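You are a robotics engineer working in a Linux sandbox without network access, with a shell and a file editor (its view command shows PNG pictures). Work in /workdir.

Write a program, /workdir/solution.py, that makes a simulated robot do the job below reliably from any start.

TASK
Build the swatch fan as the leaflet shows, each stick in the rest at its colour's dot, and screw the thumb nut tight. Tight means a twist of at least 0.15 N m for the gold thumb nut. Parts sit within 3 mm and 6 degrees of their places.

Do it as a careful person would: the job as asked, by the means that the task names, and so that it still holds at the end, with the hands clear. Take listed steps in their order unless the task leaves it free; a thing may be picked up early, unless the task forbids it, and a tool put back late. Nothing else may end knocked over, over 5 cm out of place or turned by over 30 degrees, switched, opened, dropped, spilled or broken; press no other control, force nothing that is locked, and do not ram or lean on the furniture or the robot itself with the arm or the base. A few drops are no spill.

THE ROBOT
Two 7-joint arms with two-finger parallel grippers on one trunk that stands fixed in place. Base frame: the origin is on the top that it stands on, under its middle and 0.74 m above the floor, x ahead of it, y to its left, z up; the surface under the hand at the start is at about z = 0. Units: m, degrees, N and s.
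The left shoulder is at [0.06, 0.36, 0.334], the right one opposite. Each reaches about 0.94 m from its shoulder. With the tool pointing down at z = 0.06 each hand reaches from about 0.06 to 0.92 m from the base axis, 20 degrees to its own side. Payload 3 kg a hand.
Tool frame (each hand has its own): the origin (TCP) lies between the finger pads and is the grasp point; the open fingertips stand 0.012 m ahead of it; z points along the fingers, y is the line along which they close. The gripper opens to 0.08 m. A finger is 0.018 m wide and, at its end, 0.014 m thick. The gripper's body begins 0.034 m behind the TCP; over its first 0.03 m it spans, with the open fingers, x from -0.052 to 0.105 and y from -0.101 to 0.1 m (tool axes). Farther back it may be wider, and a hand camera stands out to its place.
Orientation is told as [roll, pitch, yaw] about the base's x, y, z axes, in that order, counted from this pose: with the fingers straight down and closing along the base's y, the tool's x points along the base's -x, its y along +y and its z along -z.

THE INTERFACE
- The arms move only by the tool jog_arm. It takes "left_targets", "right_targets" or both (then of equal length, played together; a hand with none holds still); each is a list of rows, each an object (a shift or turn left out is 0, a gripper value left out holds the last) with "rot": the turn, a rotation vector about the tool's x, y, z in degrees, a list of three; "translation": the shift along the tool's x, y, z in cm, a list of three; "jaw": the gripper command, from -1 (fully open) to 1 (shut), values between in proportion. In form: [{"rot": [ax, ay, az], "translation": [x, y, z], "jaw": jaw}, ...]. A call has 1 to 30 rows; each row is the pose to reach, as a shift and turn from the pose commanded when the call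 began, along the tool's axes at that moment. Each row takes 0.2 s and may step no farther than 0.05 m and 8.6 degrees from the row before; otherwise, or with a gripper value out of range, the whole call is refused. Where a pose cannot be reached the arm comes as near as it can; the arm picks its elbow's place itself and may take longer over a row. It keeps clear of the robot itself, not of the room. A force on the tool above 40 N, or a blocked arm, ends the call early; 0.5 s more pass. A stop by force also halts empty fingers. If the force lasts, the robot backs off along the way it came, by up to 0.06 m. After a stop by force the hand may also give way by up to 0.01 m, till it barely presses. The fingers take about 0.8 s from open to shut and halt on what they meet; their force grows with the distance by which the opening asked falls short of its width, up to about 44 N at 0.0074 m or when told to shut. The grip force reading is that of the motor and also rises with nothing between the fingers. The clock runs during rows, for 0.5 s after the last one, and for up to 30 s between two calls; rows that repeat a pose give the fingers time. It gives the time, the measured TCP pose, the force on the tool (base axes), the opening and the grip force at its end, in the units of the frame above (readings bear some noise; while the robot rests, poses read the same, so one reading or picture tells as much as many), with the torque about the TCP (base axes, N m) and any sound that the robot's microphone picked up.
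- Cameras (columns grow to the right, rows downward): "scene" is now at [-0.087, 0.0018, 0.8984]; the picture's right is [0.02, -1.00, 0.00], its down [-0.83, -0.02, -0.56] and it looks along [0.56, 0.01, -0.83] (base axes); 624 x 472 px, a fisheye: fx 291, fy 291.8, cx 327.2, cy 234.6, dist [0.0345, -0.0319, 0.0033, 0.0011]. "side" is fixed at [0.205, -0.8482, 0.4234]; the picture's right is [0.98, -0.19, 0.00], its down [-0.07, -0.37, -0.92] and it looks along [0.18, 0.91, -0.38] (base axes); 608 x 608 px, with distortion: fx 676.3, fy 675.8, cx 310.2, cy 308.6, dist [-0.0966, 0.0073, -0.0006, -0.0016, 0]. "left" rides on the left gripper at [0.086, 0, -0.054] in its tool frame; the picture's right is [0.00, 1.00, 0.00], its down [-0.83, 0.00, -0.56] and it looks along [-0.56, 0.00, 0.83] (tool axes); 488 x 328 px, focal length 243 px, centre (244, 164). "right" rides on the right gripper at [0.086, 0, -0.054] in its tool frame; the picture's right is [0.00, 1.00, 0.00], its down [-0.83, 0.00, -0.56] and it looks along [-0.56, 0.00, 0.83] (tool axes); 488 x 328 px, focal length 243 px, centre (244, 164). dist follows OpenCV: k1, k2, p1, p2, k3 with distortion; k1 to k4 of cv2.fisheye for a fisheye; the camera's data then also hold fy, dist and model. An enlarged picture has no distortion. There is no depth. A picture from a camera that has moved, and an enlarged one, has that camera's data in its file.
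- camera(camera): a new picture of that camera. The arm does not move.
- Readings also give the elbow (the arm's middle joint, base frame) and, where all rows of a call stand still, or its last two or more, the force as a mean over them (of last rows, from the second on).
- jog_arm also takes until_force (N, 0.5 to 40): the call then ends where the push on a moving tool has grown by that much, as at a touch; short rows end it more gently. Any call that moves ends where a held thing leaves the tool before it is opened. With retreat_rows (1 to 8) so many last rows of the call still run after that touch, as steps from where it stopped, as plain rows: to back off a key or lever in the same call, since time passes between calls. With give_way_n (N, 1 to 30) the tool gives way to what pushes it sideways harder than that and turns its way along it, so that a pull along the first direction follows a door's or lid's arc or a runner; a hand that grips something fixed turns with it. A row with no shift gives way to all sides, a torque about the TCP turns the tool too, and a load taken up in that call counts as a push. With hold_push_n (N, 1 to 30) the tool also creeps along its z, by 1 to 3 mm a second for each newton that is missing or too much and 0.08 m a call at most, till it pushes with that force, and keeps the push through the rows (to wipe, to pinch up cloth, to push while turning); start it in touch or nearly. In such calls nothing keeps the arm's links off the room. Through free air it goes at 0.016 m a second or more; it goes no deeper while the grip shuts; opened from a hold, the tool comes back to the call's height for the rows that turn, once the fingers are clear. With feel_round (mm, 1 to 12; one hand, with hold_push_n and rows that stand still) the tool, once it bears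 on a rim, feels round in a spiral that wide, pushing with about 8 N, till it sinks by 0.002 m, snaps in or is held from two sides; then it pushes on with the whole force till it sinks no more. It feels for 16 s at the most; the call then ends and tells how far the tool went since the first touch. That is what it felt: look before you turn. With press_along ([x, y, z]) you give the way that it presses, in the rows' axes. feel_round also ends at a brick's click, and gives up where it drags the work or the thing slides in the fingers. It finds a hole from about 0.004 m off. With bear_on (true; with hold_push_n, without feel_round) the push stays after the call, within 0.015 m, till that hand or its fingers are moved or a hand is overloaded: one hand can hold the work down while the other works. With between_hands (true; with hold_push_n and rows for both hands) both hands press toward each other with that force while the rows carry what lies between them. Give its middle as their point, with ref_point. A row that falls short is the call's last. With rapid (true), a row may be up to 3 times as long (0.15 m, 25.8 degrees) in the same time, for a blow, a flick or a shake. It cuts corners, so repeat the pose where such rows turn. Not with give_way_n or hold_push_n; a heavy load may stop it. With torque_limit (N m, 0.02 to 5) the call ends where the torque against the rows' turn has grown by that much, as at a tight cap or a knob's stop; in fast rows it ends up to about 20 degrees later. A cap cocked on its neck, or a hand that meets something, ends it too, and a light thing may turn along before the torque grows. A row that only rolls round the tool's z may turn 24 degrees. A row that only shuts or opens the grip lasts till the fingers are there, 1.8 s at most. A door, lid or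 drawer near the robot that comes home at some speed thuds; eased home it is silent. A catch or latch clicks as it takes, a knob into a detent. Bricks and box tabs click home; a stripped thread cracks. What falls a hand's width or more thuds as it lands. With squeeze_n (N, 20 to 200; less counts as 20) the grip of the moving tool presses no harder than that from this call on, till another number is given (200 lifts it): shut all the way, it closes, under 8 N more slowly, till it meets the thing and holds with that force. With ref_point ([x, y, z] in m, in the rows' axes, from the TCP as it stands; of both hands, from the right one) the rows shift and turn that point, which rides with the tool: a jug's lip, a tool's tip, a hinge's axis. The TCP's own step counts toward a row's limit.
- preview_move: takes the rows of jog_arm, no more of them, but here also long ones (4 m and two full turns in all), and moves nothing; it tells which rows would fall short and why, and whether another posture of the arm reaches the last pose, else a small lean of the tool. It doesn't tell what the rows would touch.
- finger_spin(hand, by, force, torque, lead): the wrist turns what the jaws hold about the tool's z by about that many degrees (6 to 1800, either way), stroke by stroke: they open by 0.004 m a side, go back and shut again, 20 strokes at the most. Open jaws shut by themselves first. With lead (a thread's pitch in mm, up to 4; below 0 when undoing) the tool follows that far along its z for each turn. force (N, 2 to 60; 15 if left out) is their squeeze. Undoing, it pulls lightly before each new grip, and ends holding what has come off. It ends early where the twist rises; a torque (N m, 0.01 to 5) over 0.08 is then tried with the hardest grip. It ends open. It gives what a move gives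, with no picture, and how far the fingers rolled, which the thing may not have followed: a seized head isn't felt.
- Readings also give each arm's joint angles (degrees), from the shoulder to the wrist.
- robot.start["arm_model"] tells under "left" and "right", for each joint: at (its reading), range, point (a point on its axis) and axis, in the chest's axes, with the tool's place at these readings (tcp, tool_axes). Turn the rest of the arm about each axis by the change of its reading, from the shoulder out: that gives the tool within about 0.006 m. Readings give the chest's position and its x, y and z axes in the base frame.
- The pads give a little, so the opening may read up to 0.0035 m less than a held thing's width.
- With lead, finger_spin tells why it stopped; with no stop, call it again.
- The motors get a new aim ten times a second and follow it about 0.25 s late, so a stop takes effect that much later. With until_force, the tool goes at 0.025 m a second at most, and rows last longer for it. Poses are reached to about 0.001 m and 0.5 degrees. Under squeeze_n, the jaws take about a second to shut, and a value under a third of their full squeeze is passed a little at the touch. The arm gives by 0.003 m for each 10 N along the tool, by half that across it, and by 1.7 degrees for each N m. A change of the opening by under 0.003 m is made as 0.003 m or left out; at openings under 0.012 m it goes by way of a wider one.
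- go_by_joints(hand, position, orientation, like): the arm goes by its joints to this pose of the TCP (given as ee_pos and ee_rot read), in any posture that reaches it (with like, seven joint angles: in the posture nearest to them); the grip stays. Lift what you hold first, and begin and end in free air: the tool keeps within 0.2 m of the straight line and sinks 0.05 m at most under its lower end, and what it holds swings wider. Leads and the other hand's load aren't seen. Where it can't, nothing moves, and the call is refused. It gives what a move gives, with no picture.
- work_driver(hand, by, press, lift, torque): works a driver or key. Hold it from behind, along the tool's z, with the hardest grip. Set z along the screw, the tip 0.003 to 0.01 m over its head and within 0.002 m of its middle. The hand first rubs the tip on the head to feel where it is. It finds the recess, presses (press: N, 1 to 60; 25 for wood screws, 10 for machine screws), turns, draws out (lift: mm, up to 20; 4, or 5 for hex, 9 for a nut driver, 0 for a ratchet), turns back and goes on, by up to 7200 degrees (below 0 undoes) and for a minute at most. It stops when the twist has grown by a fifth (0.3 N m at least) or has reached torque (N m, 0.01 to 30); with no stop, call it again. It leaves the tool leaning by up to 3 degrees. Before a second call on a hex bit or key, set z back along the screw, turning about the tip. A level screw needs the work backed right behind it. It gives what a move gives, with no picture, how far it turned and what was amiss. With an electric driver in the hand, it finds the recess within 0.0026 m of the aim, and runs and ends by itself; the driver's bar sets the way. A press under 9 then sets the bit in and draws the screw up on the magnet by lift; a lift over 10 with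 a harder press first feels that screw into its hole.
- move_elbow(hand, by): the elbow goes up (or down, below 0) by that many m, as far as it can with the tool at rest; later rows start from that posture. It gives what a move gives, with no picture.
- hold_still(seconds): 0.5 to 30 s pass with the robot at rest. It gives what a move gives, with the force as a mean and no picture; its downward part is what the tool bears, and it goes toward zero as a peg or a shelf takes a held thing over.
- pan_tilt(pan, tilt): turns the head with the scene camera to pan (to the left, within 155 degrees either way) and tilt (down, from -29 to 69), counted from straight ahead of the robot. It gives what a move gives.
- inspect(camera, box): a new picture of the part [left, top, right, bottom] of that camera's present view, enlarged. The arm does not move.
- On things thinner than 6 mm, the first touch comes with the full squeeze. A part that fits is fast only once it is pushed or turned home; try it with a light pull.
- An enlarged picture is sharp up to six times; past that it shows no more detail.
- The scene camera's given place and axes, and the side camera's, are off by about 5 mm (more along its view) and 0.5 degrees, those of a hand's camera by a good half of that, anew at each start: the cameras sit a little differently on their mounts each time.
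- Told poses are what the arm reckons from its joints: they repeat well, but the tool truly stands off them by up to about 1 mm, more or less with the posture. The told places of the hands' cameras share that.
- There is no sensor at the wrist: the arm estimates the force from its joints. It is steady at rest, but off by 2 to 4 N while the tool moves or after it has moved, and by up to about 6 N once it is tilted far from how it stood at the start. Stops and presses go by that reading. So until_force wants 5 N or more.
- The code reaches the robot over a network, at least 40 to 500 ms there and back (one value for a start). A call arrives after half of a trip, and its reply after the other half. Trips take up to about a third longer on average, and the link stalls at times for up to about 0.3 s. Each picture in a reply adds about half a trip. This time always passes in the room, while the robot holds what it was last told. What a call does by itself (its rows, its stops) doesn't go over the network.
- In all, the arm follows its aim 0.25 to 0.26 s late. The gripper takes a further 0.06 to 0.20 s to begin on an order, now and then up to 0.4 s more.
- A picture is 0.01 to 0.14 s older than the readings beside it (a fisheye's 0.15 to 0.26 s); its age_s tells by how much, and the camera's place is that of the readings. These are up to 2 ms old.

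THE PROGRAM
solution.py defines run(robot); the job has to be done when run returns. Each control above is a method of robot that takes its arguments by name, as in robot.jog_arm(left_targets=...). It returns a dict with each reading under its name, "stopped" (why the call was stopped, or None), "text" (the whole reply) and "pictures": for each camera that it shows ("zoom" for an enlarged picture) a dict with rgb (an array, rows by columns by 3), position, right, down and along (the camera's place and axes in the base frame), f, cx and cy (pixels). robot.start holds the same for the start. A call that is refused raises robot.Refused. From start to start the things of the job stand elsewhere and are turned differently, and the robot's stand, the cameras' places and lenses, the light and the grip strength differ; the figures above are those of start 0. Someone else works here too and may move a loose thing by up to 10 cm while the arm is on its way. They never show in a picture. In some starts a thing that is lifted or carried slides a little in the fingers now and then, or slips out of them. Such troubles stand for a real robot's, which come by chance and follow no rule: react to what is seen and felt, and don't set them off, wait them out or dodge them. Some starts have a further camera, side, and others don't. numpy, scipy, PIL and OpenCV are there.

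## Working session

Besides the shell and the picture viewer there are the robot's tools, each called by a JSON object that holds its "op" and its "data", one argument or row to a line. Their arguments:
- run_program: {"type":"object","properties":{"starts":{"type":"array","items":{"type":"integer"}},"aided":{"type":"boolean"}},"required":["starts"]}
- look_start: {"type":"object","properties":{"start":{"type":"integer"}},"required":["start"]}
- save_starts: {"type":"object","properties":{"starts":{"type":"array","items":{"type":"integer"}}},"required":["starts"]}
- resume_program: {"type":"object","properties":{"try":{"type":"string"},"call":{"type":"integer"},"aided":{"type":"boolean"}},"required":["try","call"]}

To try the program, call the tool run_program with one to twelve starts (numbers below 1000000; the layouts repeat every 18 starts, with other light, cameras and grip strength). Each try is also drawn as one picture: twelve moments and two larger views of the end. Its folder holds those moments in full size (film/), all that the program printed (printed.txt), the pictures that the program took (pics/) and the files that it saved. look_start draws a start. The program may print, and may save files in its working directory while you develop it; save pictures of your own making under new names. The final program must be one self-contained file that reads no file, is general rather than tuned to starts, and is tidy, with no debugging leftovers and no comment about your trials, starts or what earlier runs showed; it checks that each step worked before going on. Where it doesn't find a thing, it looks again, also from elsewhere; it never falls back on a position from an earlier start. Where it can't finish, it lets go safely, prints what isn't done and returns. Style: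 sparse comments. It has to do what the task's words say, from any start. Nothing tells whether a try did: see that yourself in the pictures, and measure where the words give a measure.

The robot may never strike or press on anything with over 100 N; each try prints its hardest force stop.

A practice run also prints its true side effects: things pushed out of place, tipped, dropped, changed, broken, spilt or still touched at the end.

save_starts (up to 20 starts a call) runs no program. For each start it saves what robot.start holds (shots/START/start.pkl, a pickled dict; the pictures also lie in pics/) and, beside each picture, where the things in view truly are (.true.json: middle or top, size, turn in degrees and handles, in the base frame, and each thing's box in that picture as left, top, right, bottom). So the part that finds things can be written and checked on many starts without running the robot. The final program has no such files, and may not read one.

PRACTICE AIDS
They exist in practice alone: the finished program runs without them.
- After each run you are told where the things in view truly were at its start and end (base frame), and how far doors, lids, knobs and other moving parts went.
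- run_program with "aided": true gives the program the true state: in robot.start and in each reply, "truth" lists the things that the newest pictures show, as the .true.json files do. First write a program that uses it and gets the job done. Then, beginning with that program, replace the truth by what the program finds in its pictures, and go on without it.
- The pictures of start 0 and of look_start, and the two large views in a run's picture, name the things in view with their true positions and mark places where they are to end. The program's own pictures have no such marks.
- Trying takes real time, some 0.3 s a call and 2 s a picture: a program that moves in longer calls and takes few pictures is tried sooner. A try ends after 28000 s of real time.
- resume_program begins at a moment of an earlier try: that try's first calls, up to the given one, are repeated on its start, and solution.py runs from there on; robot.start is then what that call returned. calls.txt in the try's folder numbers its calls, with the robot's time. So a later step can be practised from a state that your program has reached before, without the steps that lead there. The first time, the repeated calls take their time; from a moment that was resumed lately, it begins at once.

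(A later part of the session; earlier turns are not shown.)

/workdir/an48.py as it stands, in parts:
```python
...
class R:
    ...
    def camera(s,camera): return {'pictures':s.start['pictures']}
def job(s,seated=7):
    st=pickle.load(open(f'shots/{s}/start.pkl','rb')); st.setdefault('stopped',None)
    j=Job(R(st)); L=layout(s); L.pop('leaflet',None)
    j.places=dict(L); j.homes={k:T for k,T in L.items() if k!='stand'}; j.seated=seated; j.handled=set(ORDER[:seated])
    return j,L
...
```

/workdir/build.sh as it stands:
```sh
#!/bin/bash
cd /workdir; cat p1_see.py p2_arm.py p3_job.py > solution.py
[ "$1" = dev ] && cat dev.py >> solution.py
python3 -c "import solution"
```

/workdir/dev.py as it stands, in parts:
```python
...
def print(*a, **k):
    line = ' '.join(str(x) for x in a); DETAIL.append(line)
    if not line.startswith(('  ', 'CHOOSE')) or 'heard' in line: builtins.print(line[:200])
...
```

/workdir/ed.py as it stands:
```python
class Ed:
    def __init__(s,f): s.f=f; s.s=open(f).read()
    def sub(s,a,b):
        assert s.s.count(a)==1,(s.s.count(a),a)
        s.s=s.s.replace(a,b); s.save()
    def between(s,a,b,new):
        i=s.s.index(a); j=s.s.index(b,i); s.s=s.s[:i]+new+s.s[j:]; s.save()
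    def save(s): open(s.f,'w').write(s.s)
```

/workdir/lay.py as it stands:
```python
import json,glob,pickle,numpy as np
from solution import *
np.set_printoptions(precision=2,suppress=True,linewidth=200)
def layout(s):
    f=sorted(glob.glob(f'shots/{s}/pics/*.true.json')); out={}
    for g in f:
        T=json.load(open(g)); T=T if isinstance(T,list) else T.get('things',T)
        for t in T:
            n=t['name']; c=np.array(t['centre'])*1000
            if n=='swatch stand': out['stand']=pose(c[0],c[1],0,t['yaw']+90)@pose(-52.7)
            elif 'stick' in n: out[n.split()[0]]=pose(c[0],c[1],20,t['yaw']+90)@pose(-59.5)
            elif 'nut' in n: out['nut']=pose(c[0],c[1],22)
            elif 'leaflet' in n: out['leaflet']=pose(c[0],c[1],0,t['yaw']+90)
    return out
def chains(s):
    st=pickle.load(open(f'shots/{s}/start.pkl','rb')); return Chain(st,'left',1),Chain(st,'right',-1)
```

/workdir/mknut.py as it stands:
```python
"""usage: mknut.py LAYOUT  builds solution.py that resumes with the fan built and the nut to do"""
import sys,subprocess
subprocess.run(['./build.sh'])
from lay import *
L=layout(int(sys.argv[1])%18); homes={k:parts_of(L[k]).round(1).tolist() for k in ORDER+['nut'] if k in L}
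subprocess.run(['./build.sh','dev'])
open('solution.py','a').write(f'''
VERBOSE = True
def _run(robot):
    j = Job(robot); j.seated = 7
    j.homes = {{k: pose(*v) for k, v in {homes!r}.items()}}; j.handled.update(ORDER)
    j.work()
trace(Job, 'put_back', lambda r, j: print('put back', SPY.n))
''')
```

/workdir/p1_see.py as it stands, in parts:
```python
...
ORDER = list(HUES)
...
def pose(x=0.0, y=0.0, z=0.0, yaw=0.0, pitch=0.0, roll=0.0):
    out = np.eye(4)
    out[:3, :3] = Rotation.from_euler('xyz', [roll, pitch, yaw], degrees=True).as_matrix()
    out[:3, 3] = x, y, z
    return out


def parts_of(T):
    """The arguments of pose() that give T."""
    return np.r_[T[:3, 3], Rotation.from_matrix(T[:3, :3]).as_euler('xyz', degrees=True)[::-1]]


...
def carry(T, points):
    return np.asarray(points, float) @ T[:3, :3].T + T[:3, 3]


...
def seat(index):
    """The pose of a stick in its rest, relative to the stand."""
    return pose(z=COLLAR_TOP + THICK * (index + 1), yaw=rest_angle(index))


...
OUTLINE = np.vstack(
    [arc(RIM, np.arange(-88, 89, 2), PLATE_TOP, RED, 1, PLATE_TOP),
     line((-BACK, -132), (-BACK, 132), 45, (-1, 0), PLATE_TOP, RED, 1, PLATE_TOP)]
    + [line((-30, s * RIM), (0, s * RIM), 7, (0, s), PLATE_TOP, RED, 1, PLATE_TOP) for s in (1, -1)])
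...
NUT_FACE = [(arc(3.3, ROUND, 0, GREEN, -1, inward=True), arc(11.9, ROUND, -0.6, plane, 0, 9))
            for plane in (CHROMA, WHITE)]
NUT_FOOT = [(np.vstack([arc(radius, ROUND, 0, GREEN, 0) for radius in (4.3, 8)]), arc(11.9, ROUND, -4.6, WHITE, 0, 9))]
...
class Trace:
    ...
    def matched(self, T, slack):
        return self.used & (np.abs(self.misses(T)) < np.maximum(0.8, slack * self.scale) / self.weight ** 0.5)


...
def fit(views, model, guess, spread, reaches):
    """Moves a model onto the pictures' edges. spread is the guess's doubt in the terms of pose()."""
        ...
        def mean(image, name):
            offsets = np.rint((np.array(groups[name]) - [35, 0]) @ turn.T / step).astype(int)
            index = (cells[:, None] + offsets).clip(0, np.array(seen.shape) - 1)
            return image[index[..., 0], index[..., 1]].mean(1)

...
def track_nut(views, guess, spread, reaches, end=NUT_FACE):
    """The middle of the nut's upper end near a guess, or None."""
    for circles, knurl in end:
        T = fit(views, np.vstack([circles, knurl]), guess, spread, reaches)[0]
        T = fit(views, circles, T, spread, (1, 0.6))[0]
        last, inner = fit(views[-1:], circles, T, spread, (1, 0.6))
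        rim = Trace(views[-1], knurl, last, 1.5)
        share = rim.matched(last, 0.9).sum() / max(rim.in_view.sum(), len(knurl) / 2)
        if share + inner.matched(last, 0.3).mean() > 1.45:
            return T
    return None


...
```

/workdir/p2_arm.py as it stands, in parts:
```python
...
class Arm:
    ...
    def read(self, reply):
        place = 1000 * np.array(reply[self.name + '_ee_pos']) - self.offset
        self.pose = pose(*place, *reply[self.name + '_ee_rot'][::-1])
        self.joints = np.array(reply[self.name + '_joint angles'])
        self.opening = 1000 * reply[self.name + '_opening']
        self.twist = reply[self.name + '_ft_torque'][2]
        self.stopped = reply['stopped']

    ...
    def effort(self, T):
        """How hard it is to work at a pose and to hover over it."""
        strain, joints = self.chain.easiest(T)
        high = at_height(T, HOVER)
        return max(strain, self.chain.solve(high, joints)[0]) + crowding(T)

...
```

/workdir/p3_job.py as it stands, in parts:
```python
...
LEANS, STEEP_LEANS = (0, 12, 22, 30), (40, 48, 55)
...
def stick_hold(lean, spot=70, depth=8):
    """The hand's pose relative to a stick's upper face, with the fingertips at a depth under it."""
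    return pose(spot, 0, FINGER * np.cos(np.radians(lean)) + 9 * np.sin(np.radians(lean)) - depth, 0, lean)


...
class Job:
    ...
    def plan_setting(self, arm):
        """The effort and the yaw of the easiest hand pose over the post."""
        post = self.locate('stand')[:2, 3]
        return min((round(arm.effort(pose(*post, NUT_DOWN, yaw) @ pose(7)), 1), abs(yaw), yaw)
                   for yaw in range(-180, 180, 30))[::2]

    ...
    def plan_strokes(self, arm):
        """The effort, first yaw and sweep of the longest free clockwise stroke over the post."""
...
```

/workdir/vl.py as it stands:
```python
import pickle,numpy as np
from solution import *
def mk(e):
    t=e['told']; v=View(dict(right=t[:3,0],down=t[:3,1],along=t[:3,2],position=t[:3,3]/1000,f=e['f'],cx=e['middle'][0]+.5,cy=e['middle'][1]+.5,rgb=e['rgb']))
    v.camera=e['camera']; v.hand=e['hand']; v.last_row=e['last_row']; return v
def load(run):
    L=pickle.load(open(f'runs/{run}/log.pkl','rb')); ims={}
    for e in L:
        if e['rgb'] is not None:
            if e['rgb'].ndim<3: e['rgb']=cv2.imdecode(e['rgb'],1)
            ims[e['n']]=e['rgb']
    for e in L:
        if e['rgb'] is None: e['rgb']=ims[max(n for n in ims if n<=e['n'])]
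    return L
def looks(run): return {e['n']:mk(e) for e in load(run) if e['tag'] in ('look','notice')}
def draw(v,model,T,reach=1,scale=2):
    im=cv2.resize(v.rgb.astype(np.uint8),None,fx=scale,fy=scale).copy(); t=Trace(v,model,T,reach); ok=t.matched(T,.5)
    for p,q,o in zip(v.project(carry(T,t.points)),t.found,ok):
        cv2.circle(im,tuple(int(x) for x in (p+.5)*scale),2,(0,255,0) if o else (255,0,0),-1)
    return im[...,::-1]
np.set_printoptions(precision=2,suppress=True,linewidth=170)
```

View /workdir/a.png

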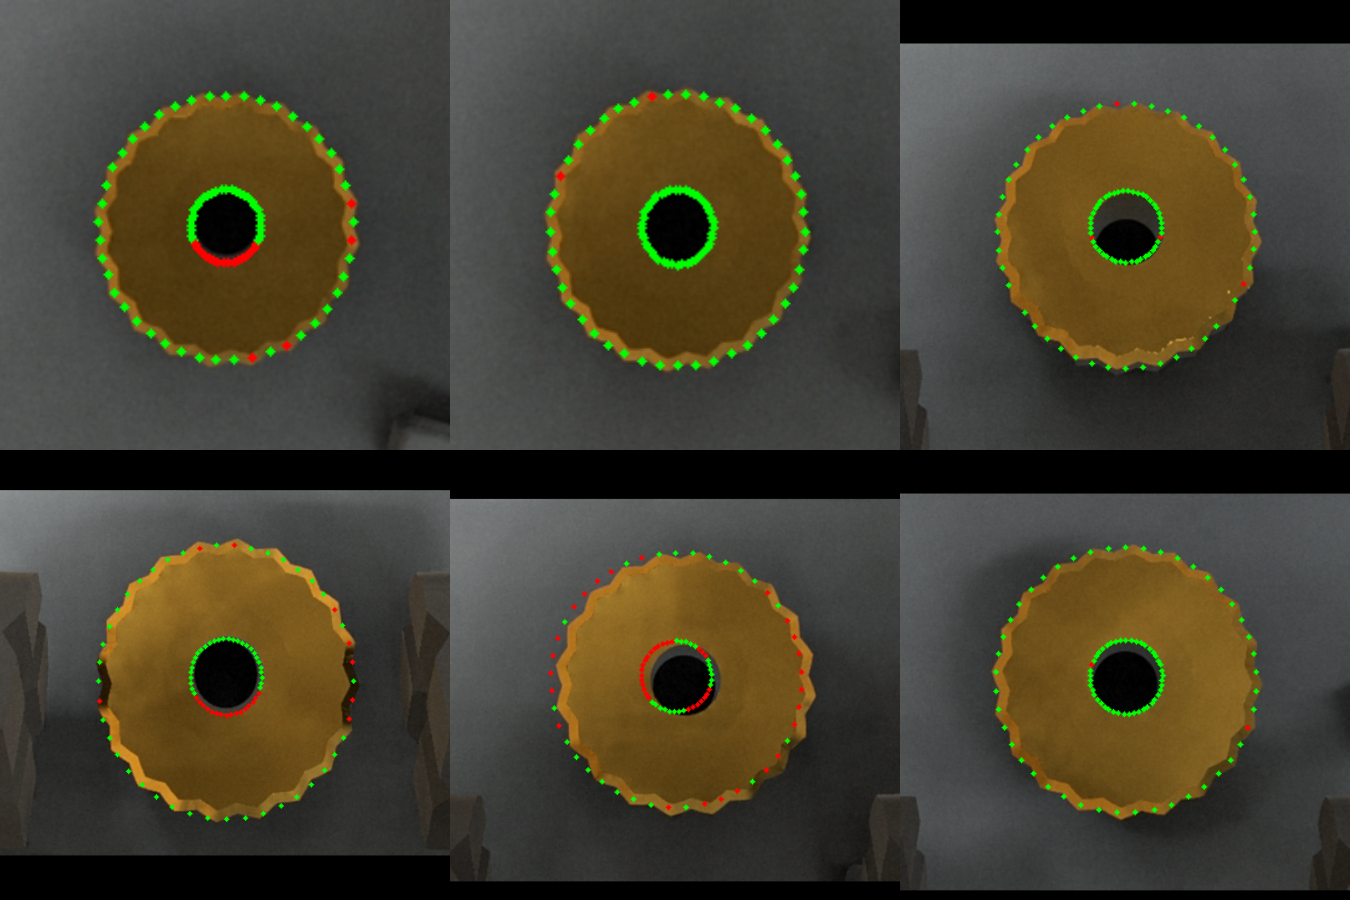

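```bash
cd /workdir && cat > an52.py <<'EOF'
from vl import *
V=looks('049_start122')
for n in sorted(V):
    v=V[n]
    if v.f<900 or v.hand is None or n>262: continue
    T0=pose(193.3,-370.8,22); s=T0[:3,3]-v.camera[:3,3]; ang=np.degrees(np.arccos(-s[2]/np.linalg.norm(s)))
    row=[]
    for z in (14,22,28):
      g=T0@pose(1,1)@pose(*(s/s[2]*(z-22)))
      for c,k in NUT_FACE:
        row.append(fit([v],np.vstack([c,k]),g,(6,6,9,0,0,0),(6,4,2))[0][2,3])
    for c,k in NUT_FACE: row.append(fit([v],k,T0@pose(1,1),(6,6,9,0,0,0),(6,4,2))[0][2,3])
    print(n,round(ang),round(np.linalg.norm(s)),np.array(row))
EOF
python3 an52.py
```

```text
72 3 192 [23.54 12.2  23.69 12.64 23.8  12.73 24.83 13.35]
78 4 191 [23.61  9.06 23.76  9.7  23.87  9.91 24.78 10.45]
136 3 191 [23.3  11.1  23.45 11.35 23.56 11.92 24.61 13.09]
142 4 191 [23.59  8.35 23.74  8.89 23.85  8.72 24.83  9.21]
199 3 192 [23.55 13.03 23.7  13.31 23.81 13.51 24.85 14.65]
205 0 192 [23.44 12.56 23.6  12.83 23.71 13.05 24.89 13.55]
207 10 113 [22.08 21.28 22.15 21.32 22.2  21.34 22.37 21.48]
209 0 107 [21.41 16.95 21.49 17.32 21.54 17.36 22.68 18.4 ]
214 0 192 [23.26 14.07 23.41 14.   23.52 14.24 24.65 15.44]
216 11 114 [22.23 21.14 22.28 21.31 22.34 21.28 22.42 20.98]
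218 1 108 [22.08 20.13 22.11 20.15 22.2  20.21 22.71 20.25]
223 4 192 [23.42 12.37 23.57 13.04 23.69 12.86 24.69 14.75]
225 4 109 [22.53 20.42 22.58 20.64 22.62 20.7  23.2  21.49]
230 4 191 [23.57 10.08 23.73  9.68 23.84 10.35 24.8   9.73]
232 3 108 [22.62 21.1  22.66 21.11 22.7  21.14 22.93 21.2 ]
234 6 108 [22.27 17.38 22.31 17.69 22.35 43.71 22.92 18.5 ]
239 1 192 [14.7   4.85 16.97  9.48 18.32 13.97 24.59 13.24]
245 2 192 [16.16  8.86 17.55  7.3  18.8  15.33 22.57 -2.33]
247 7 110 [17.58  2.43 19.66 -1.99 13.67 16.06 22.01  9.89]
249 3 109 [17.46 11.64 17.94 18.1  22.91 13.78 18.51 17.93]
254 2 192 [15.    1.13 15.82 11.69 17.82  9.01 22.   12.74]
256 7 109 [11.3  -4.01 19.09  0.39 20.13  0.7  20.77 19.13]
258 3 107 [17.42 15.13 17.89 14.66 18.63 16.55 19.14 14.99]
```

```bash
cd /workdir && python3 - <<'EOF'
from ed import Ed
e=Ed('p1_see.py')
e.sub('''    """The middle of the nut's upper end near a guess, or None."""
    for circles, knurl in end:
        T = fit(views, np.vstack([circles, knurl]), guess, spread, reaches)[0]
        T = fit(views, circles, T, spread, (1, 0.6))[0]
        last, inner = fit(views[-1:], circles, T, spread, (1, 0.6))
''','''    """The middle of the nut's upper end near a guess, or None. From straight above, its hole tells no height."""
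    x, y, z = views[-1].camera[:3, 3] - guess[:3, 3]
    finer = np.multiply(spread, [1, 1, np.hypot(x, y) > z / 3, 1, 1, 1])
    for circles, knurl in end:
        T = fit(views, np.vstack([circles, knurl]), guess, spread, reaches)[0]
        T = fit(views, circles, T, finer, (1, 0.6))[0]
        last, inner = fit(views[-1:], circles, T, finer, (1, 0.6))
''')
EOF
./build.sh; cat > an53.py <<'EOF'
from vl import *
V=looks('049_start122')
for n in sorted(V):
    v=V[n]
    if v.f<900 or v.hand is None or n>236: continue
    g=pose(194.3,-369.8,22)
    r=[track_nut([v],g,(6,6,9,0,t,t),(6,4,2),e) for t in (0,15) for e in (NUT_FACE,NUT_FOOT)]
    print(n,[None if T is None else T[:3,3].round(1) for T in r])
EOF
python3 an53.py; python3 mknut.py 122
```

```text
72 [array([ 193.4, -370.7,   23.7]), None, array([ 193.4, -370.7,   12.6]), None]
78 [array([ 192.9, -371.2,   23.8]), None, array([ 193.3, -371.4,    7.2]), None]
136 [array([ 193.2, -370.7,   23.4]), None, array([ 193.3, -370.7,   12.3]), None]
142 [array([ 193.1, -370.9,   23.7]), None, array([ 193.3, -370.9,   10. ]), None]
199 [array([ 193.3, -370.7,   23.7]), None, array([ 193.3, -370.7,   13.7]), None]
205 [array([ 193.1, -370.8,   23.6]), None, array([ 193.3, -370.9,   23.6]), None]
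207 [array([ 193.5, -370.6,   22.1]), None, array([ 193.5, -370.6,   22.2]), None]
209 [array([ 192.8, -370.8,   17.3]), None, array([ 193.1, -370.8,   16.8]), None]
214 [array([ 192.8, -371.6,   23.4]), None, array([ 193. , -371.6,   13.3]), None]
216 [array([ 193.4, -371.1,   22.3]), None, array([ 193.4, -371.1,   22.5]), None]
218 [array([ 193.5, -370.9,   22.1]), None, array([ 193.6, -370.9,   22.3]), None]
223 [array([ 193.2, -370.5,   23.6]), None, array([ 193.2, -370.5,   14.2]), None]
225 [array([ 193.3, -369.9,   22.6]), None, None, None]
230 [array([ 193. , -371.2,   23.7]), None, array([ 193.4, -371.4,    6.9]), None]
232 [array([ 193.4, -370.7,   22.7]), None, array([ 193.5, -370.7,   22.7]), None]
234 [array([ 189.5, -368.8,   22.3]), None, array([ 189.2, -368.7,   17.6]), None]
```

```bash
cd /workdir && python3 - <<'EOF'
from ed import Ed
e=Ed('p1_see.py')
e.sub('''    finer = np.multiply(spread, [1, 1, np.hypot(x, y) > z / 3, 1, 1, 1])
''','''    slanted = np.hypot(x, y) > z / 3
    finer = np.multiply(spread, [1, 1, slanted, slanted, slanted, slanted])
''')
e.sub("inner.matched(last, 0.3).mean()","inner.matched(last, 0.3 if slanted else 0.6).mean()")
EOF
./build.sh; python3 an53.py; python3 mknut.py 122
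```

```text
72 [array([ 193.4, -370.7,   23.7]), None, array([ 192.6, -371.1,   21.3]), None]
78 [array([ 192.9, -371.2,   23.8]), None, array([ 192.9, -371.2,   23.5]), None]
136 [array([ 193.2, -370.7,   23.4]), None, array([ 192.5, -371.1,   21.3]), None]
142 [array([ 193.1, -370.9,   23.7]), None, array([ 193.1, -370.9,   23.4]), None]
199 [array([ 193.3, -370.7,   23.7]), None, array([ 192.5, -370.9,   21.5]), None]
205 [array([ 193.1, -370.8,   23.6]), None, array([ 193.1, -370.8,   23.6]), None]
207 [array([ 193.5, -370.6,   22.1]), None, array([ 193.5, -370.6,   22.2]), None]
209 [array([ 192.8, -370.6,   21.5]), None, array([ 192.7, -370.9,   21.9]), None]
214 [array([ 192.8, -371.6,   23.4]), None, array([ 192.8, -371.6,   23.4]), None]
216 [array([ 193.4, -371.1,   22.3]), None, array([ 193.4, -371.1,   22.5]), None]
218 [array([ 193.5, -370.9,   22.1]), None, array([ 193.5, -370.9,   22.3]), None]
223 [array([ 193.2, -370.5,   23.6]), None, array([ 192.4, -370.9,   20.7]), None]
225 [array([ 193.3, -369.9,   22.6]), None, array([ 193.4, -369.9,   22.7]), None]
230 [array([ 193. , -371.2,   23.7]), None, array([ 193. , -371.2,   23.5]), None]
232 [array([ 193.4, -370.7,   22.7]), None, array([ 193.4, -370.7,   22.7]), None]
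234 [array([ 189.5, -368.8,   22.3]), None, array([ 189.7, -368.9,   17.7]), None]
```

{"op": "resume_program", "data": {
  "try": "043_start122",
  "call": 297
}}

```text
start 122: the program ran to its end; ended at 1136 s after 228 calls; force stops 0; side effects: none; picture: runs/050_start122/film.png
truly, at the start (base frame, m): swatch stand middle [0.274, -0.047, 0.028], turned -98.0 degrees; purple display stick middle [0.249, 0.21, 0.019], turned -98.0 degrees; blue display stick middle [0.241, -0.292, 0.019], turned -86.0 degrees; teal display stick middle [0.245, -0.334, 0.019], turned -86.0 degrees; green display stick middle [0.261, 0.293, 0.019], turned -98.0 degrees; yellow display stick middle [0.243, 0.168, 0.019], turned -98.0 degrees; orange display stick middle [0.238, -0.25, 0.019], turned -86.0 degrees; red display stick middle [0.255, 0.251, 0.019], turned -98.0 degrees; gold thumb nut middle [0.244, -0.376, 0.015], turned 94.0 degrees; swatch fan leaflet middle [0.54, -0.098, 0.133], turned -80.0 degrees; parts board middle [0.244, -0.313, 0.009], turned -86.0 degrees
truly, at the end (base frame, m): swatch stand middle [0.272, -0.046, 0.028], turned -98.0 degrees; purple display stick middle [0.242, 0.016, 0.026], turned -23.0 degrees; blue display stick middle [0.265, 0.0, 0.029], turned -49.0 degrees; teal display stick middle [0.277, -0.021, 0.032], turned -72.0 degrees; green display stick middle [0.279, -0.047, 0.035], turned -98.0 degrees; yellow display stick middle [0.27, -0.071, 0.038], turned -123.0 degrees; orange display stick middle [0.252, -0.089, 0.041], turned -148.0 degrees; red display stick middle [0.226, -0.098, 0.044], turned -173.0 degrees; gold thumb nut middle [0.22, -0.039, 0.052], turned -86.0 degrees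; swatch fan leaflet middle [0.54, -0.098, 0.133], turned -80.0 degrees; purple towel middle [0.318, 0.464, 0.023], its own corners [[0.24, 0.528, 0.003], [0.312, 0.411, 0.002], [0.429, 0.407, 0.003], [0.284, 0.546, 0.011]], 25% lying open
put back 84
The fan is built and the nut is tight.
END t 1135.4 calls 228
```

```bash
cd /workdir; cat runs/050_start122/detail.txt | grep -v "notice\|POSTURE\|  stand" | sed -n '/CHOOSE nut/,$p' | cut -c1-200 | head -64
```

```text
CHOOSE nut right 20.0/48 {'r20.0/48': 13.9}
   calib [-0.31  2.02  1.07 -0.02  0.01 -0.2 ] [220.34 -40.32   0.    -8.08] 0.10197367923955375
   offset right [ 0.01 -0.07  0.  ] [-86.     0.14  53.7 ]
  # 68 jog_arm right 742.7 [0.2675, -0.0738, 0.1747] [-0.2, -0.2, 90.0]  F [1.2, -1.3, -0.9] 0.034 0.0 
   twist 68 0.02
   nut 72 [ 192.93 -370.35   23.6 ] in hand [ 62.93  -1.14 -66.97] 
  # 73 jog_arm right 752.8 [0.2132, -0.3627, 0.0493] [-0.2, 47.9, 19.9]  F [-2.2, 2.3, 1.5] 0.034 0.0 
   nut 74 [ 193.16 -370.     21.67] in hand [  5.79  -0.   -34.63] 
  # 75 jog_arm right 757.6 [0.1962, -0.3682, 0.0309] [-0.1, 47.9, 19.9]  F [-0.9, 0.6, 3.0] 0.034 0.0 
   nut 76 [ 193.07 -369.7    22.26] in hand [ 3.72 -0.26 -8.6 ] 
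  # 77 jog_arm right 760.6 [0.1963, -0.3682, 0.0309] [-0.1, 47.9, 19.9]  F [-0.9, 0.6, 3.0] 0.0237 32.9 
  # 78 jog_arm right 763.2 [0.1959, -0.3684, 0.0708] [-0.2, 47.9, 19.9]  F [-0.7, 1.6, 3.3] 0.0237 33.5 
   pinch 78 23.7 33.5
CHOOSE nut place 1 {0: 0.7, 1: 0.4, 2: 1.3, 3: 2.8, 4: 1.7, 5: 1.3, 6: 1.5, 7: 2.5, 8: 3.9}
  # 79 jog_arm right 766.1 [0.1963, -0.3688, 0.115] [-0.2, 48.0, 19.9]  F [-2.1, 3.7, 2.3] 0.0237 33.3 
  # 81 jog_arm right 772.1 [0.2364, -0.2507, 0.0608] [0.1, 47.8, 4.1]  F [-0.3, 2.0, 3.0] 0.0237 33.0 
  # 82 jog_arm right 776.5 [0.2368, -0.2504, 0.0309] [0.1, 47.8, 4.1]  F [-2.6, 0.6, 3.4] 0.0237 32.8 
  # 83 jog_arm right 778.6 [0.2368, -0.2504, 0.0309] [0.1, 47.8, 4.1]  F [-2.4, 0.4, 3.9] 0.0314 0.2 
  # 84 jog_arm right 782.0 [0.2364, -0.251, 0.1148] [0.0, 47.8, 4.1]  F [-2.1, 3.1, 2.8] 0.0314 0.0 
put back 84
   strokes left 2.0 (np.float64(-22.22279696716018), 200)
   strokes right 2.1 (np.float64(217.0383220887813), 200)
CHOOSE strokes right {'left': 2.5, 'right': 2.1}
  # 88 jog_arm right 788.4 [0.2508, -0.0551, 0.2147] [0.0, -0.1, 20.1]  F [-0.9, -1.4, -0.1] 0.0344 0.0 
   twist 88 -0.04
  # 92 jog_arm right 799.6 [0.22, -0.0409, 0.088] [0.1, -0.1, -143.2]  F [-1.7, -1.2, -0.4] 0.0344 0.1 
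  # 94 jog_arm right 806.6 [0.2199, -0.0411, 0.0879] [-0.2, -0.1, 17.2]  F [0.9, 0.8, -0.7] 0.0344 0.0 
   nut on post 95 None
CHOOSE nut left 150/0 {'l0/0': 0.0, 'l150/0': 0.0, 'l180/0': 0.0, 'l210/0': 0.0, 'l330/0': 0.0, 'l160/0': 0.0, 'l190/0': 0.0, 'l220/0': 0.0, 'l340/0': 0.0, 'l-50.0/40': 6.9}
  # 96 jog_arm right 812.2 [0.2199, -0.0409, 0.1151] [-0.2, -0.1, 17.3]  F [0.5, 0.6, 1.4] 0.0344 0.0 
   calib [ 1.91  1.87  1.35 -0.02  0.05 -0.16] [221.62 -39.98   0.    -7.84] 0.12089354343774299
   offset left [-0.57  0.59  0.  ] [-86.25   0.2   53.25]
  # 110 jog_arm left 839.6 [0.2515, -0.0677, 0.1749] [0.1, 0.0, 50.0]  F [-1.2, 0.4, 2.1] 0.034 0.0 
   twist 110 0.02
   nut 115 [ 232.73 -251.22   22.01] in hand [  0.18   1.26 -93.38] 
  # 116 jog_arm left 854.9 [0.2323, -0.2501, 0.0482] [-0.1, 0.1, 150.1]  F [-0.4, 0.1, 1.4] 0.034 0.0 
   nut 117 [ 232.61 -251.04   21.66] in hand [ -0.08   0.43 -27.12] 
  # 118 jog_arm left 859.5 [0.232, -0.2505, 0.0229] [-0.1, 0.1, 150.1]  F [-0.8, 1.2, 3.6] 0.034 0.0 
   nut 119 [ 232.64 -250.75   21.54] in hand [ 0.2  -0.08 -1.73] 
  # 120 jog_arm left 862.3 [0.232, -0.2505, 0.0229] [-0.1, 0.1, 150.1]  F [-1.0, 1.2, 3.6] 0.0241 32.8 
  # 121 jog_arm left 865.0 [0.2317, -0.2502, 0.0626] [-0.2, 0.1, 150.1]  F [-0.3, 0.1, -1.6] 0.0241 32.9 
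   pinch 121 24.1 32.9
   held nut 122 [-0.08  0.2  -1.48] [  10.62 -211.07   61.58]
  # 123 jog_arm left 868.5 [0.2324, -0.2505, 0.1149] [-0.2, 0.1, 150.1]  F [-0.8, 0.2, -0.1] 0.0241 32.9 
  # 127 jog_arm left 880.2 [0.2354, -0.0397, 0.0844] [0.0, -0.1, -0.3]  F [-1.5, 0.0, 0.9] 0.0241 32.9 
   held nut 128 [-0.14  0.2  -1.44] [13.64 -0.24 83.07]
   tip 129 [-0.4  0.1  0. ] 0.52
  # 130 jog_arm left 883.8 [0.2209, -0.0396, 0.0846] [0.0, -0.1, -0.3]  F [1.5, 0.0, 1.1] 0.0241 33.0 
  # 131 jog_arm left 886.5 [0.2214, -0.0392, 0.0768] [0.0, -0.1, -0.2]  F [-0.9, 0.4, 2.0] 0.0241 33.1 
   held nut 132 [-0.22  0.2  -1.39] [ 0.14 -0.02 75.69]
   centred 132 True
  # 133 jog_arm left 891.8 [0.2213, -0.0393, 0.0653] [0.0, -0.1, -0.3]  F [-1.1, 0.2, 3.0] 0.0241 32.9 
   held nut 134 [ 0.79  0.21 -1.83] [ 1.33 -0.33 64.12]
  # 135 jog_arm left 894.6 [0.2213, -0.0393, 0.0653] [0.0, -0.1, 0.0]  F [0.5, 0.3, 2.3] 0.034 0.0 
   twist 135 0.02
  # 136 jog_arm left 897.4 [0.221, -0.0392, 0.1149] [0.0, -0.1, 0.1]  F [-0.5, 0.1, 0.3] 0.034 0.1 
   strokes left 2.0 (np.float64(-22.364006182835155), 200)
   strokes right 2.1 (np.float64(216.94246538992775), 200)
CHOOSE strokes left {'left': 2.0, 'right': 2.6}
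  # 137 jog_arm left 899.3 [0.2211, -0.0392, 0.1148] [0.0, -0.1, 0.0]  F [-0.5, 0.2, 0.3] 0.034 0.0 
   twist 137 0.02
  # 140 jog_arm left 905.2 [0.2211, -0.0394, 0.0884] [0.2, -0.1, -22.4]  F [0.0, -0.4, 2.0] 0.034 0.0 
  # 142 jog_arm left 912.2 [0.221, -0.0396, 0.0879] [-0.2, 0.0, 137.4]  F [-0.2, -0.5, 1.6] 0.034 0.1 
   nut on post 143 [-0.68  0.28 65.38]
```

```bash
cd /workdir && ls runs/047_start27; cat an48.py; cat lay.py; for d in runs/0[2-4]*; do [ -f $d/detail.txt ] && python3 - $d <<'EOF'
import sys,re
import numpy as np
t=open(sys.argv[1]+'/detail.txt').read()
S=np.array([[float(x) for x in m.split()] for m in re.findall(r'   stand \d+ \[(.*?)\]',t)])
if len(S)>5:
    a,b=np.median(S[:3],0),np.median(S[-3:],0)
    if np.hypot(*(b-a)[:2])>12: print(sys.argv[1],a.round(),b.round(),(b-a).round())
EOF
done
```

```text
calls.txt
detail.txt
film
film.png
log.pkl
pics
printed.txt
solution.py
from lay import *
import time
class R:
    Refused=KeyError
    def __init__(s,st): s.start=st
    def camera(s,camera): return {'pictures':s.start['pictures']}
def job(s,seated=7):
    st=pickle.load(open(f'shots/{s}/start.pkl','rb')); st.setdefault('stopped',None)
    j=Job(R(st)); L=layout(s); L.pop('leaflet',None)
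    j.places=dict(L); j.homes={k:T for k,T in L.items() if k!='stand'}; j.seated=seated; j.handled=set(ORDER[:seated])
    return j,L
if __name__=='__main__':
  for s in (14,10,6,11,3,0,1):
    j,L=job(s); lane=L['teal'][:3,0]
    for d in (0,-20,-35,-50,-65,-80):
        j.places['nut']=pose(*d*lane)@L['nut']
        if (inv(L['teal'])@j.places['nut'])[0,3]<-18: continue
        t=time.time(); o=j.plan_nut(j.clutter('nut')); t=time.time()-t
        best=sorted(o,key=o.get)[:4]
        k=best[0]; hold=nut_hold(k[2])
        print(s,d,'r',round(np.hypot(*(j.places['nut'][:2,3]-[60,-360]))),[(k[0].name[0],int(k[1]),k[2],round(float(o[k]),1)) for k in best],round(t,1),'s', 'slots',[round(float(k[0].effort(T@hold)),1) for T in j.free_slots('nut')][::2] if k[2] else '')
import json,glob,pickle,numpy as np
from solution import *
np.set_printoptions(precision=2,suppress=True,linewidth=200)
def layout(s):
    f=sorted(glob.glob(f'shots/{s}/pics/*.true.json')); out={}
    for g in f:
        T=json.load(open(g)); T=T if isinstance(T,list) else T.get('things',T)
        for t in T:
            n=t['name']; c=np.array(t['centre'])*1000
            if n=='swatch stand': out['stand']=pose(c[0],c[1],0,t['yaw']+90)@pose(-52.7)
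            elif 'stick' in n: out[n.split()[0]]=pose(c[0],c[1],20,t['yaw']+90)@pose(-59.5)
            elif 'nut' in n: out['nut']=pose(c[0],c[1],22)
            elif 'leaflet' in n: out['leaflet']=pose(c[0],c[1],0,t['yaw']+90)
    return out
def chains(s):
    st=pickle.load(open(f'shots/{s}/start.pkl','rb')); return Chain(st,'left',1),Chain(st,'right',-1)
runs/027_start8 [269.  63.  -2.   5.] [262.  40.   0.  13.] [ -6. -23.   2.   8.]
```

```bash
cd /workdir && cat > an54.py <<'EOF'
from lay import *
import re,os
for d in sorted(glob.glob('runs/*')):
    f=d+'/detail.txt' if os.path.exists(d+'/detail.txt') else d+'/printed.txt'
    if not os.path.exists(f): continue
    t=open(f).read(); s=int(d.split('start')[1])
    try: S=np.array([[float(x) for x in m.split()][:4] for m in re.findall(r'   stand \d+ \[(.*?)\]',t)])
    except Exception: continue
    if len(S)>5:
        a=parts_of(layout(s%18)['stand'])[:4]; b=np.median(S[-3:],0)
        if np.hypot(*(b-a)[:2])>12: print(d,a.round(),b.round(),(b-a).round())
print([tuple(parts_of(layout(s)['stand'])[[0,1,3]].round().astype(int).tolist()) for s in range(18)])
EOF
python3 an54.py
```

```text
runs/027_start8 [267.  60.   0.   5.] [262.  40.   0.  13.] [ -4. -21.   0.   8.]
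[(244, -38, -2), (250, 25, 94), (257, 0, -112), (264, -48, 6), (282, -56, 6), (269, 118, -3), (133, 2, -4), (325, 115, -166), (267, 60, 5), (215, -13, 76), (237, -36, 99), (241, -50, 4), (243, -5, 9),
```

```bash
cd /workdir && python3 an54.py | tail -1 | fold -w 200; grep -l "" runs/00[0-9]*/printed.txt | head -30; grep -h "moved\|not where" runs/*/printed.txt | sort | uniq -c | sort -rn | head -20
```

```text
[(244, -38, -2), (250, 25, 94), (257, 0, -112), (264, -48, 6), (282, -56, 6), (269, 118, -3), (133, 2, -4), (325, 115, -166), (267, 60, 5), (215, -13, 76), (237, -36, 99), (241, -50, 4), (243, -5, 9),
runs/002_start0/printed.txt
runs/003_start0/printed.txt
runs/004_start3/printed.txt
runs/005_start3/printed.txt
runs/007_start3/printed.txt
runs/008_start3/printed.txt
runs/009_start3/printed.txt
     24 teal stick: the teal is not where it was
     22 nut: the nut is not where it was
     16 yellow stick: the yellow is not where it was
     12 purple stick: the purple is not where it was
      9 trouble: the nut is not where it was
      8 orange stick: the orange is not where it was
      6 green stick: the green is not where it was
      4 the left arm cannot get there: it found no way there; nothing moved
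      2   # 7 go_by_joints REFUSED it found no way there; nothing moved
      2   # 263 go_by_joints REFUSED it found no way there; nothing moved
      2   # 13 go_by_joints REFUSED it found no way there; nothing moved
      1 red stick: the stand is not where it was
      1 Refused: it found no way there; nothing moved
      1 <run_path>.Trouble: the left arm cannot get there: it found no way there; nothing moved
      1   # 9 go_by_joints REFUSED it found no way there; nothing moved
      1   # 8 go_by_joints REFUSED it found no way there; nothing moved
      1   # 732 go_by_joints REFUSED it found no way there; nothing moved
      1   # 716 go_by_joints REFUSED it found no way there; nothing moved
      1   # 682 go_by_joints REFUSED it found no way there; nothing moved
      1   # 654 go_by_joints REFUSED it found no way there; nothing moved
```

```bash
cd /workdir && ./build.sh && grep -l "the stand is not where" runs/*/printed.txt; cat > an55.py <<'EOF'
from an48 import *
from multiprocessing import Pool
def one(s):
    j,L=job(s,0); out=[]
    pick={(c,a,l):a.effort(L[c]@stick_hold(l)) for c in ORDER for a in j.arms for l in LEANS}
    for dx in (0,-100,100):
        S=pose(dx)@L['stand']; o=carry(S,OUTLINE[:,:3])
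        if o[:,0].min()<40 or o[:,0].max()>490: out.append(f'{dx}: -'); continue
        j.places['stand']=S
        e=[min(pick[c,a,l]+a.effort(S@seat(i)@stick_hold(l)) for a in j.arms for l in LEANS) for i,c in enumerate(ORDER)]
        out.append(f"{dx}: x{S[0,3]:.0f} max {max(e):.0f} set {min(j.plan_setting(a)[0] for a in j.arms):.0f} str {min(j.plan_strokes(a)[0] for a in j.arms):.0f}")
    return s,int(parts_of(L['stand'])[3]),out
if __name__=='__main__':
    with Pool(2) as p:
        for r in p.imap(one,range(18)): print(*r)
EOF
time python3 an55.py
```

```text
runs/018_start0/printed.txt
0 -2 ['0: x244 max 0 set 0 str 2', '-100: x144 max 0 set 0 str 3', '100: x344 max 3 set 0 str 2']
1 94 ['0: x250 max 1 set 0 str 2', '-100: -', '100: -']
2 -112 ['0: x257 max 1 set 0 str 2', '-100: -', '100: -']
3 6 ['0: x264 max 1 set 0 str 2', '-100: x164 max 1 set 0 str 3', '100: -']
4 6 ['0: x282 max 0 set 0 str 2', '-100: x182 max 0 set 0 str 2', '100: -']
5 -3 ['0: x269 max 0 set 0 str 2', '-100: x169 max 0 set 0 str 2', '100: -']
6 -4 ['0: x133 max 4 set 0 str 4', '-100: -', '100: x233 max 4 set 0 str 2']
7 -166 ['0: x325 max 4 set 0 str 2', '-100: x225 max 8 set 0 str 2', '100: -']
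8 5 ['0: x267 max 0 set 0 str 2', '-100: x167 max 0 set 0 str 2', '100: -']
9 76 ['0: x215 max 2 set 0 str 2', '-100: -', '100: x315 max 2 set 0 str 2']
10 99 ['0: x237 max 1 set 0 str 2', '-100: -', '100: x337 max 0 set 0 str 2']
11 4 ['0: x241 max 0 set 0 str 2', '-100: x141 max 0 set 0 str 3', '100: x341 max 3 set 0 str 2']
12 9 ['0: x243 max 0 set 0 str 2', '-100: x143 max 1 set 0 str 3', '100: x343 max 4 set 0 str 2']
13 0 ['0: x273 max 0 set 0 str 2', '-100: x173 max 0 set 0 str 2', '100: -']
14 -8 ['0: x222 max 2 set 0 str 2', '-100: x122 max 3 set 0 str 4', '100: x322 max 4 set 0 str 2']
15 -2 ['0: x218 max 5 set 0 str 2', '-100: x118 max 5 set 0 str inf', '100: x318 max 4 set 0 str 2']
16 -104 ['0: x261 max 0 set 0 str 2', '-100: -', '100: -']
17 -65 ['0: x206 max 0 set 0 str 2', '-100: -', '100: x306 max 0 set 0 str 2']
real	1m14.788s
user	2m22.075s
sys	0m0.127s
```

```bash
cd /workdir && ./build.sh && (python3 -m pyflakes solution.py || true); awk 'length>120{print FILENAME": "FNR": "length}' solution.py; python3 - <<'EOF'
import re,ast
src=open('solution.py').read(); tree=ast.parse(src)
names=set()
for n in ast.walk(tree):
    if isinstance(n,(ast.FunctionDef,ast.ClassDef)): names.add(n.name)
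    if isinstance(n,ast.Name) and isinstance(n.ctx,ast.Store): names.add(n.id)
    if isinstance(n,ast.Attribute) and isinstance(n.ctx,ast.Store): names.add(n.attr)
    if isinstance(n,ast.alias): names.add((n.asname or n.name))
print([n for n in sorted(names) if len(re.findall(r'\b'+re.escape(n)+r'\b',src))<2])
for f in ast.walk(tree):
    if isinstance(f,ast.FunctionDef):
        st={n.id for n in ast.walk(f) if isinstance(n,ast.Name) and isinstance(n.ctx,ast.Store)}|{a.arg for a in f.args.args}
        ld={n.id for n in ast.walk(f) if isinstance(n,ast.Name) and isinstance(n.ctx,ast.Load)}
        u=st-ld-{'_','self'}
        if u: print(f.name,u)
EOF
wc solution.py; cat drops.py
```

```text
['run']
 1474  8495 69892 solution.py


# ================================================================ dev: let go on purpose, to test the recovery
PER_STICK, PER_NUT = 1, 2
NDROP, RNG = Counter(), {}
def let_go(j, goal):
    rng = RNG.setdefault(0, np.random.default_rng(int(1e4 * abs(j.robot.start['left_ee_pos'][0] + j.robot.start['right_ee_pos'][1])) + 1))
    arm = j.holder; NDROP[j.load] += 1
    arm.rise(HOVER)
    goal = at_height(goal, HOVER); part = rng.uniform(0, 1)
    joints = arm.joints + (arm.chain.easiest(goal)[1] - arm.joints) * part
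    T = at_height(arm.chain.forward(joints)[0], HOVER); T[0, 3] = min(T[0, 3], max(goal[0, 3], arm.pose[0, 3]))
    arm.travel(T, joints)
    way = goal[:3, 3] - T[:3, 3]; way = way / (np.linalg.norm(way) + 1e-6) * min(np.linalg.norm(way), rng.uniform(0, 60))
    arm.jog(pose(*way) @ T, T[:3, :3].T @ way, np.zeros(3), 3, 2, {'jaw': 0})
    print('TEST DROP', j.load, 'call', SPY.n, round(part, 2), P(T @ j.held)[:4].round())
    arm.grip(0)
    raise Trouble('let go for the test')
_seat, _set = Job.seat_stick, Job.set_nut
def seat_stick(j, index):
    if NDROP[j.load] < PER_STICK: let_go(j, j.places['stand'] @ seat(index) @ j.hold)
    return _seat(j, index)
def set_nut(j):
    if NDROP['nut'] < PER_NUT: let_go(j, pose(*j.places['stand'][:2, 3], 100, j.plan_setting(j.holder)[1]))
    return _set(j)
Job.seat_stick, Job.set_nut = seat_stick, set_nut
trace(Job, 'turn_over', lambda r, j: print('turned over', SPY.n))
trace(Job, 'put_back', lambda r, j: print('put back', SPY.n))
python3.13: No module named pyflakes
```

```bash
cd /workdir && ./build.sh dev
```

```text
(no output)
```

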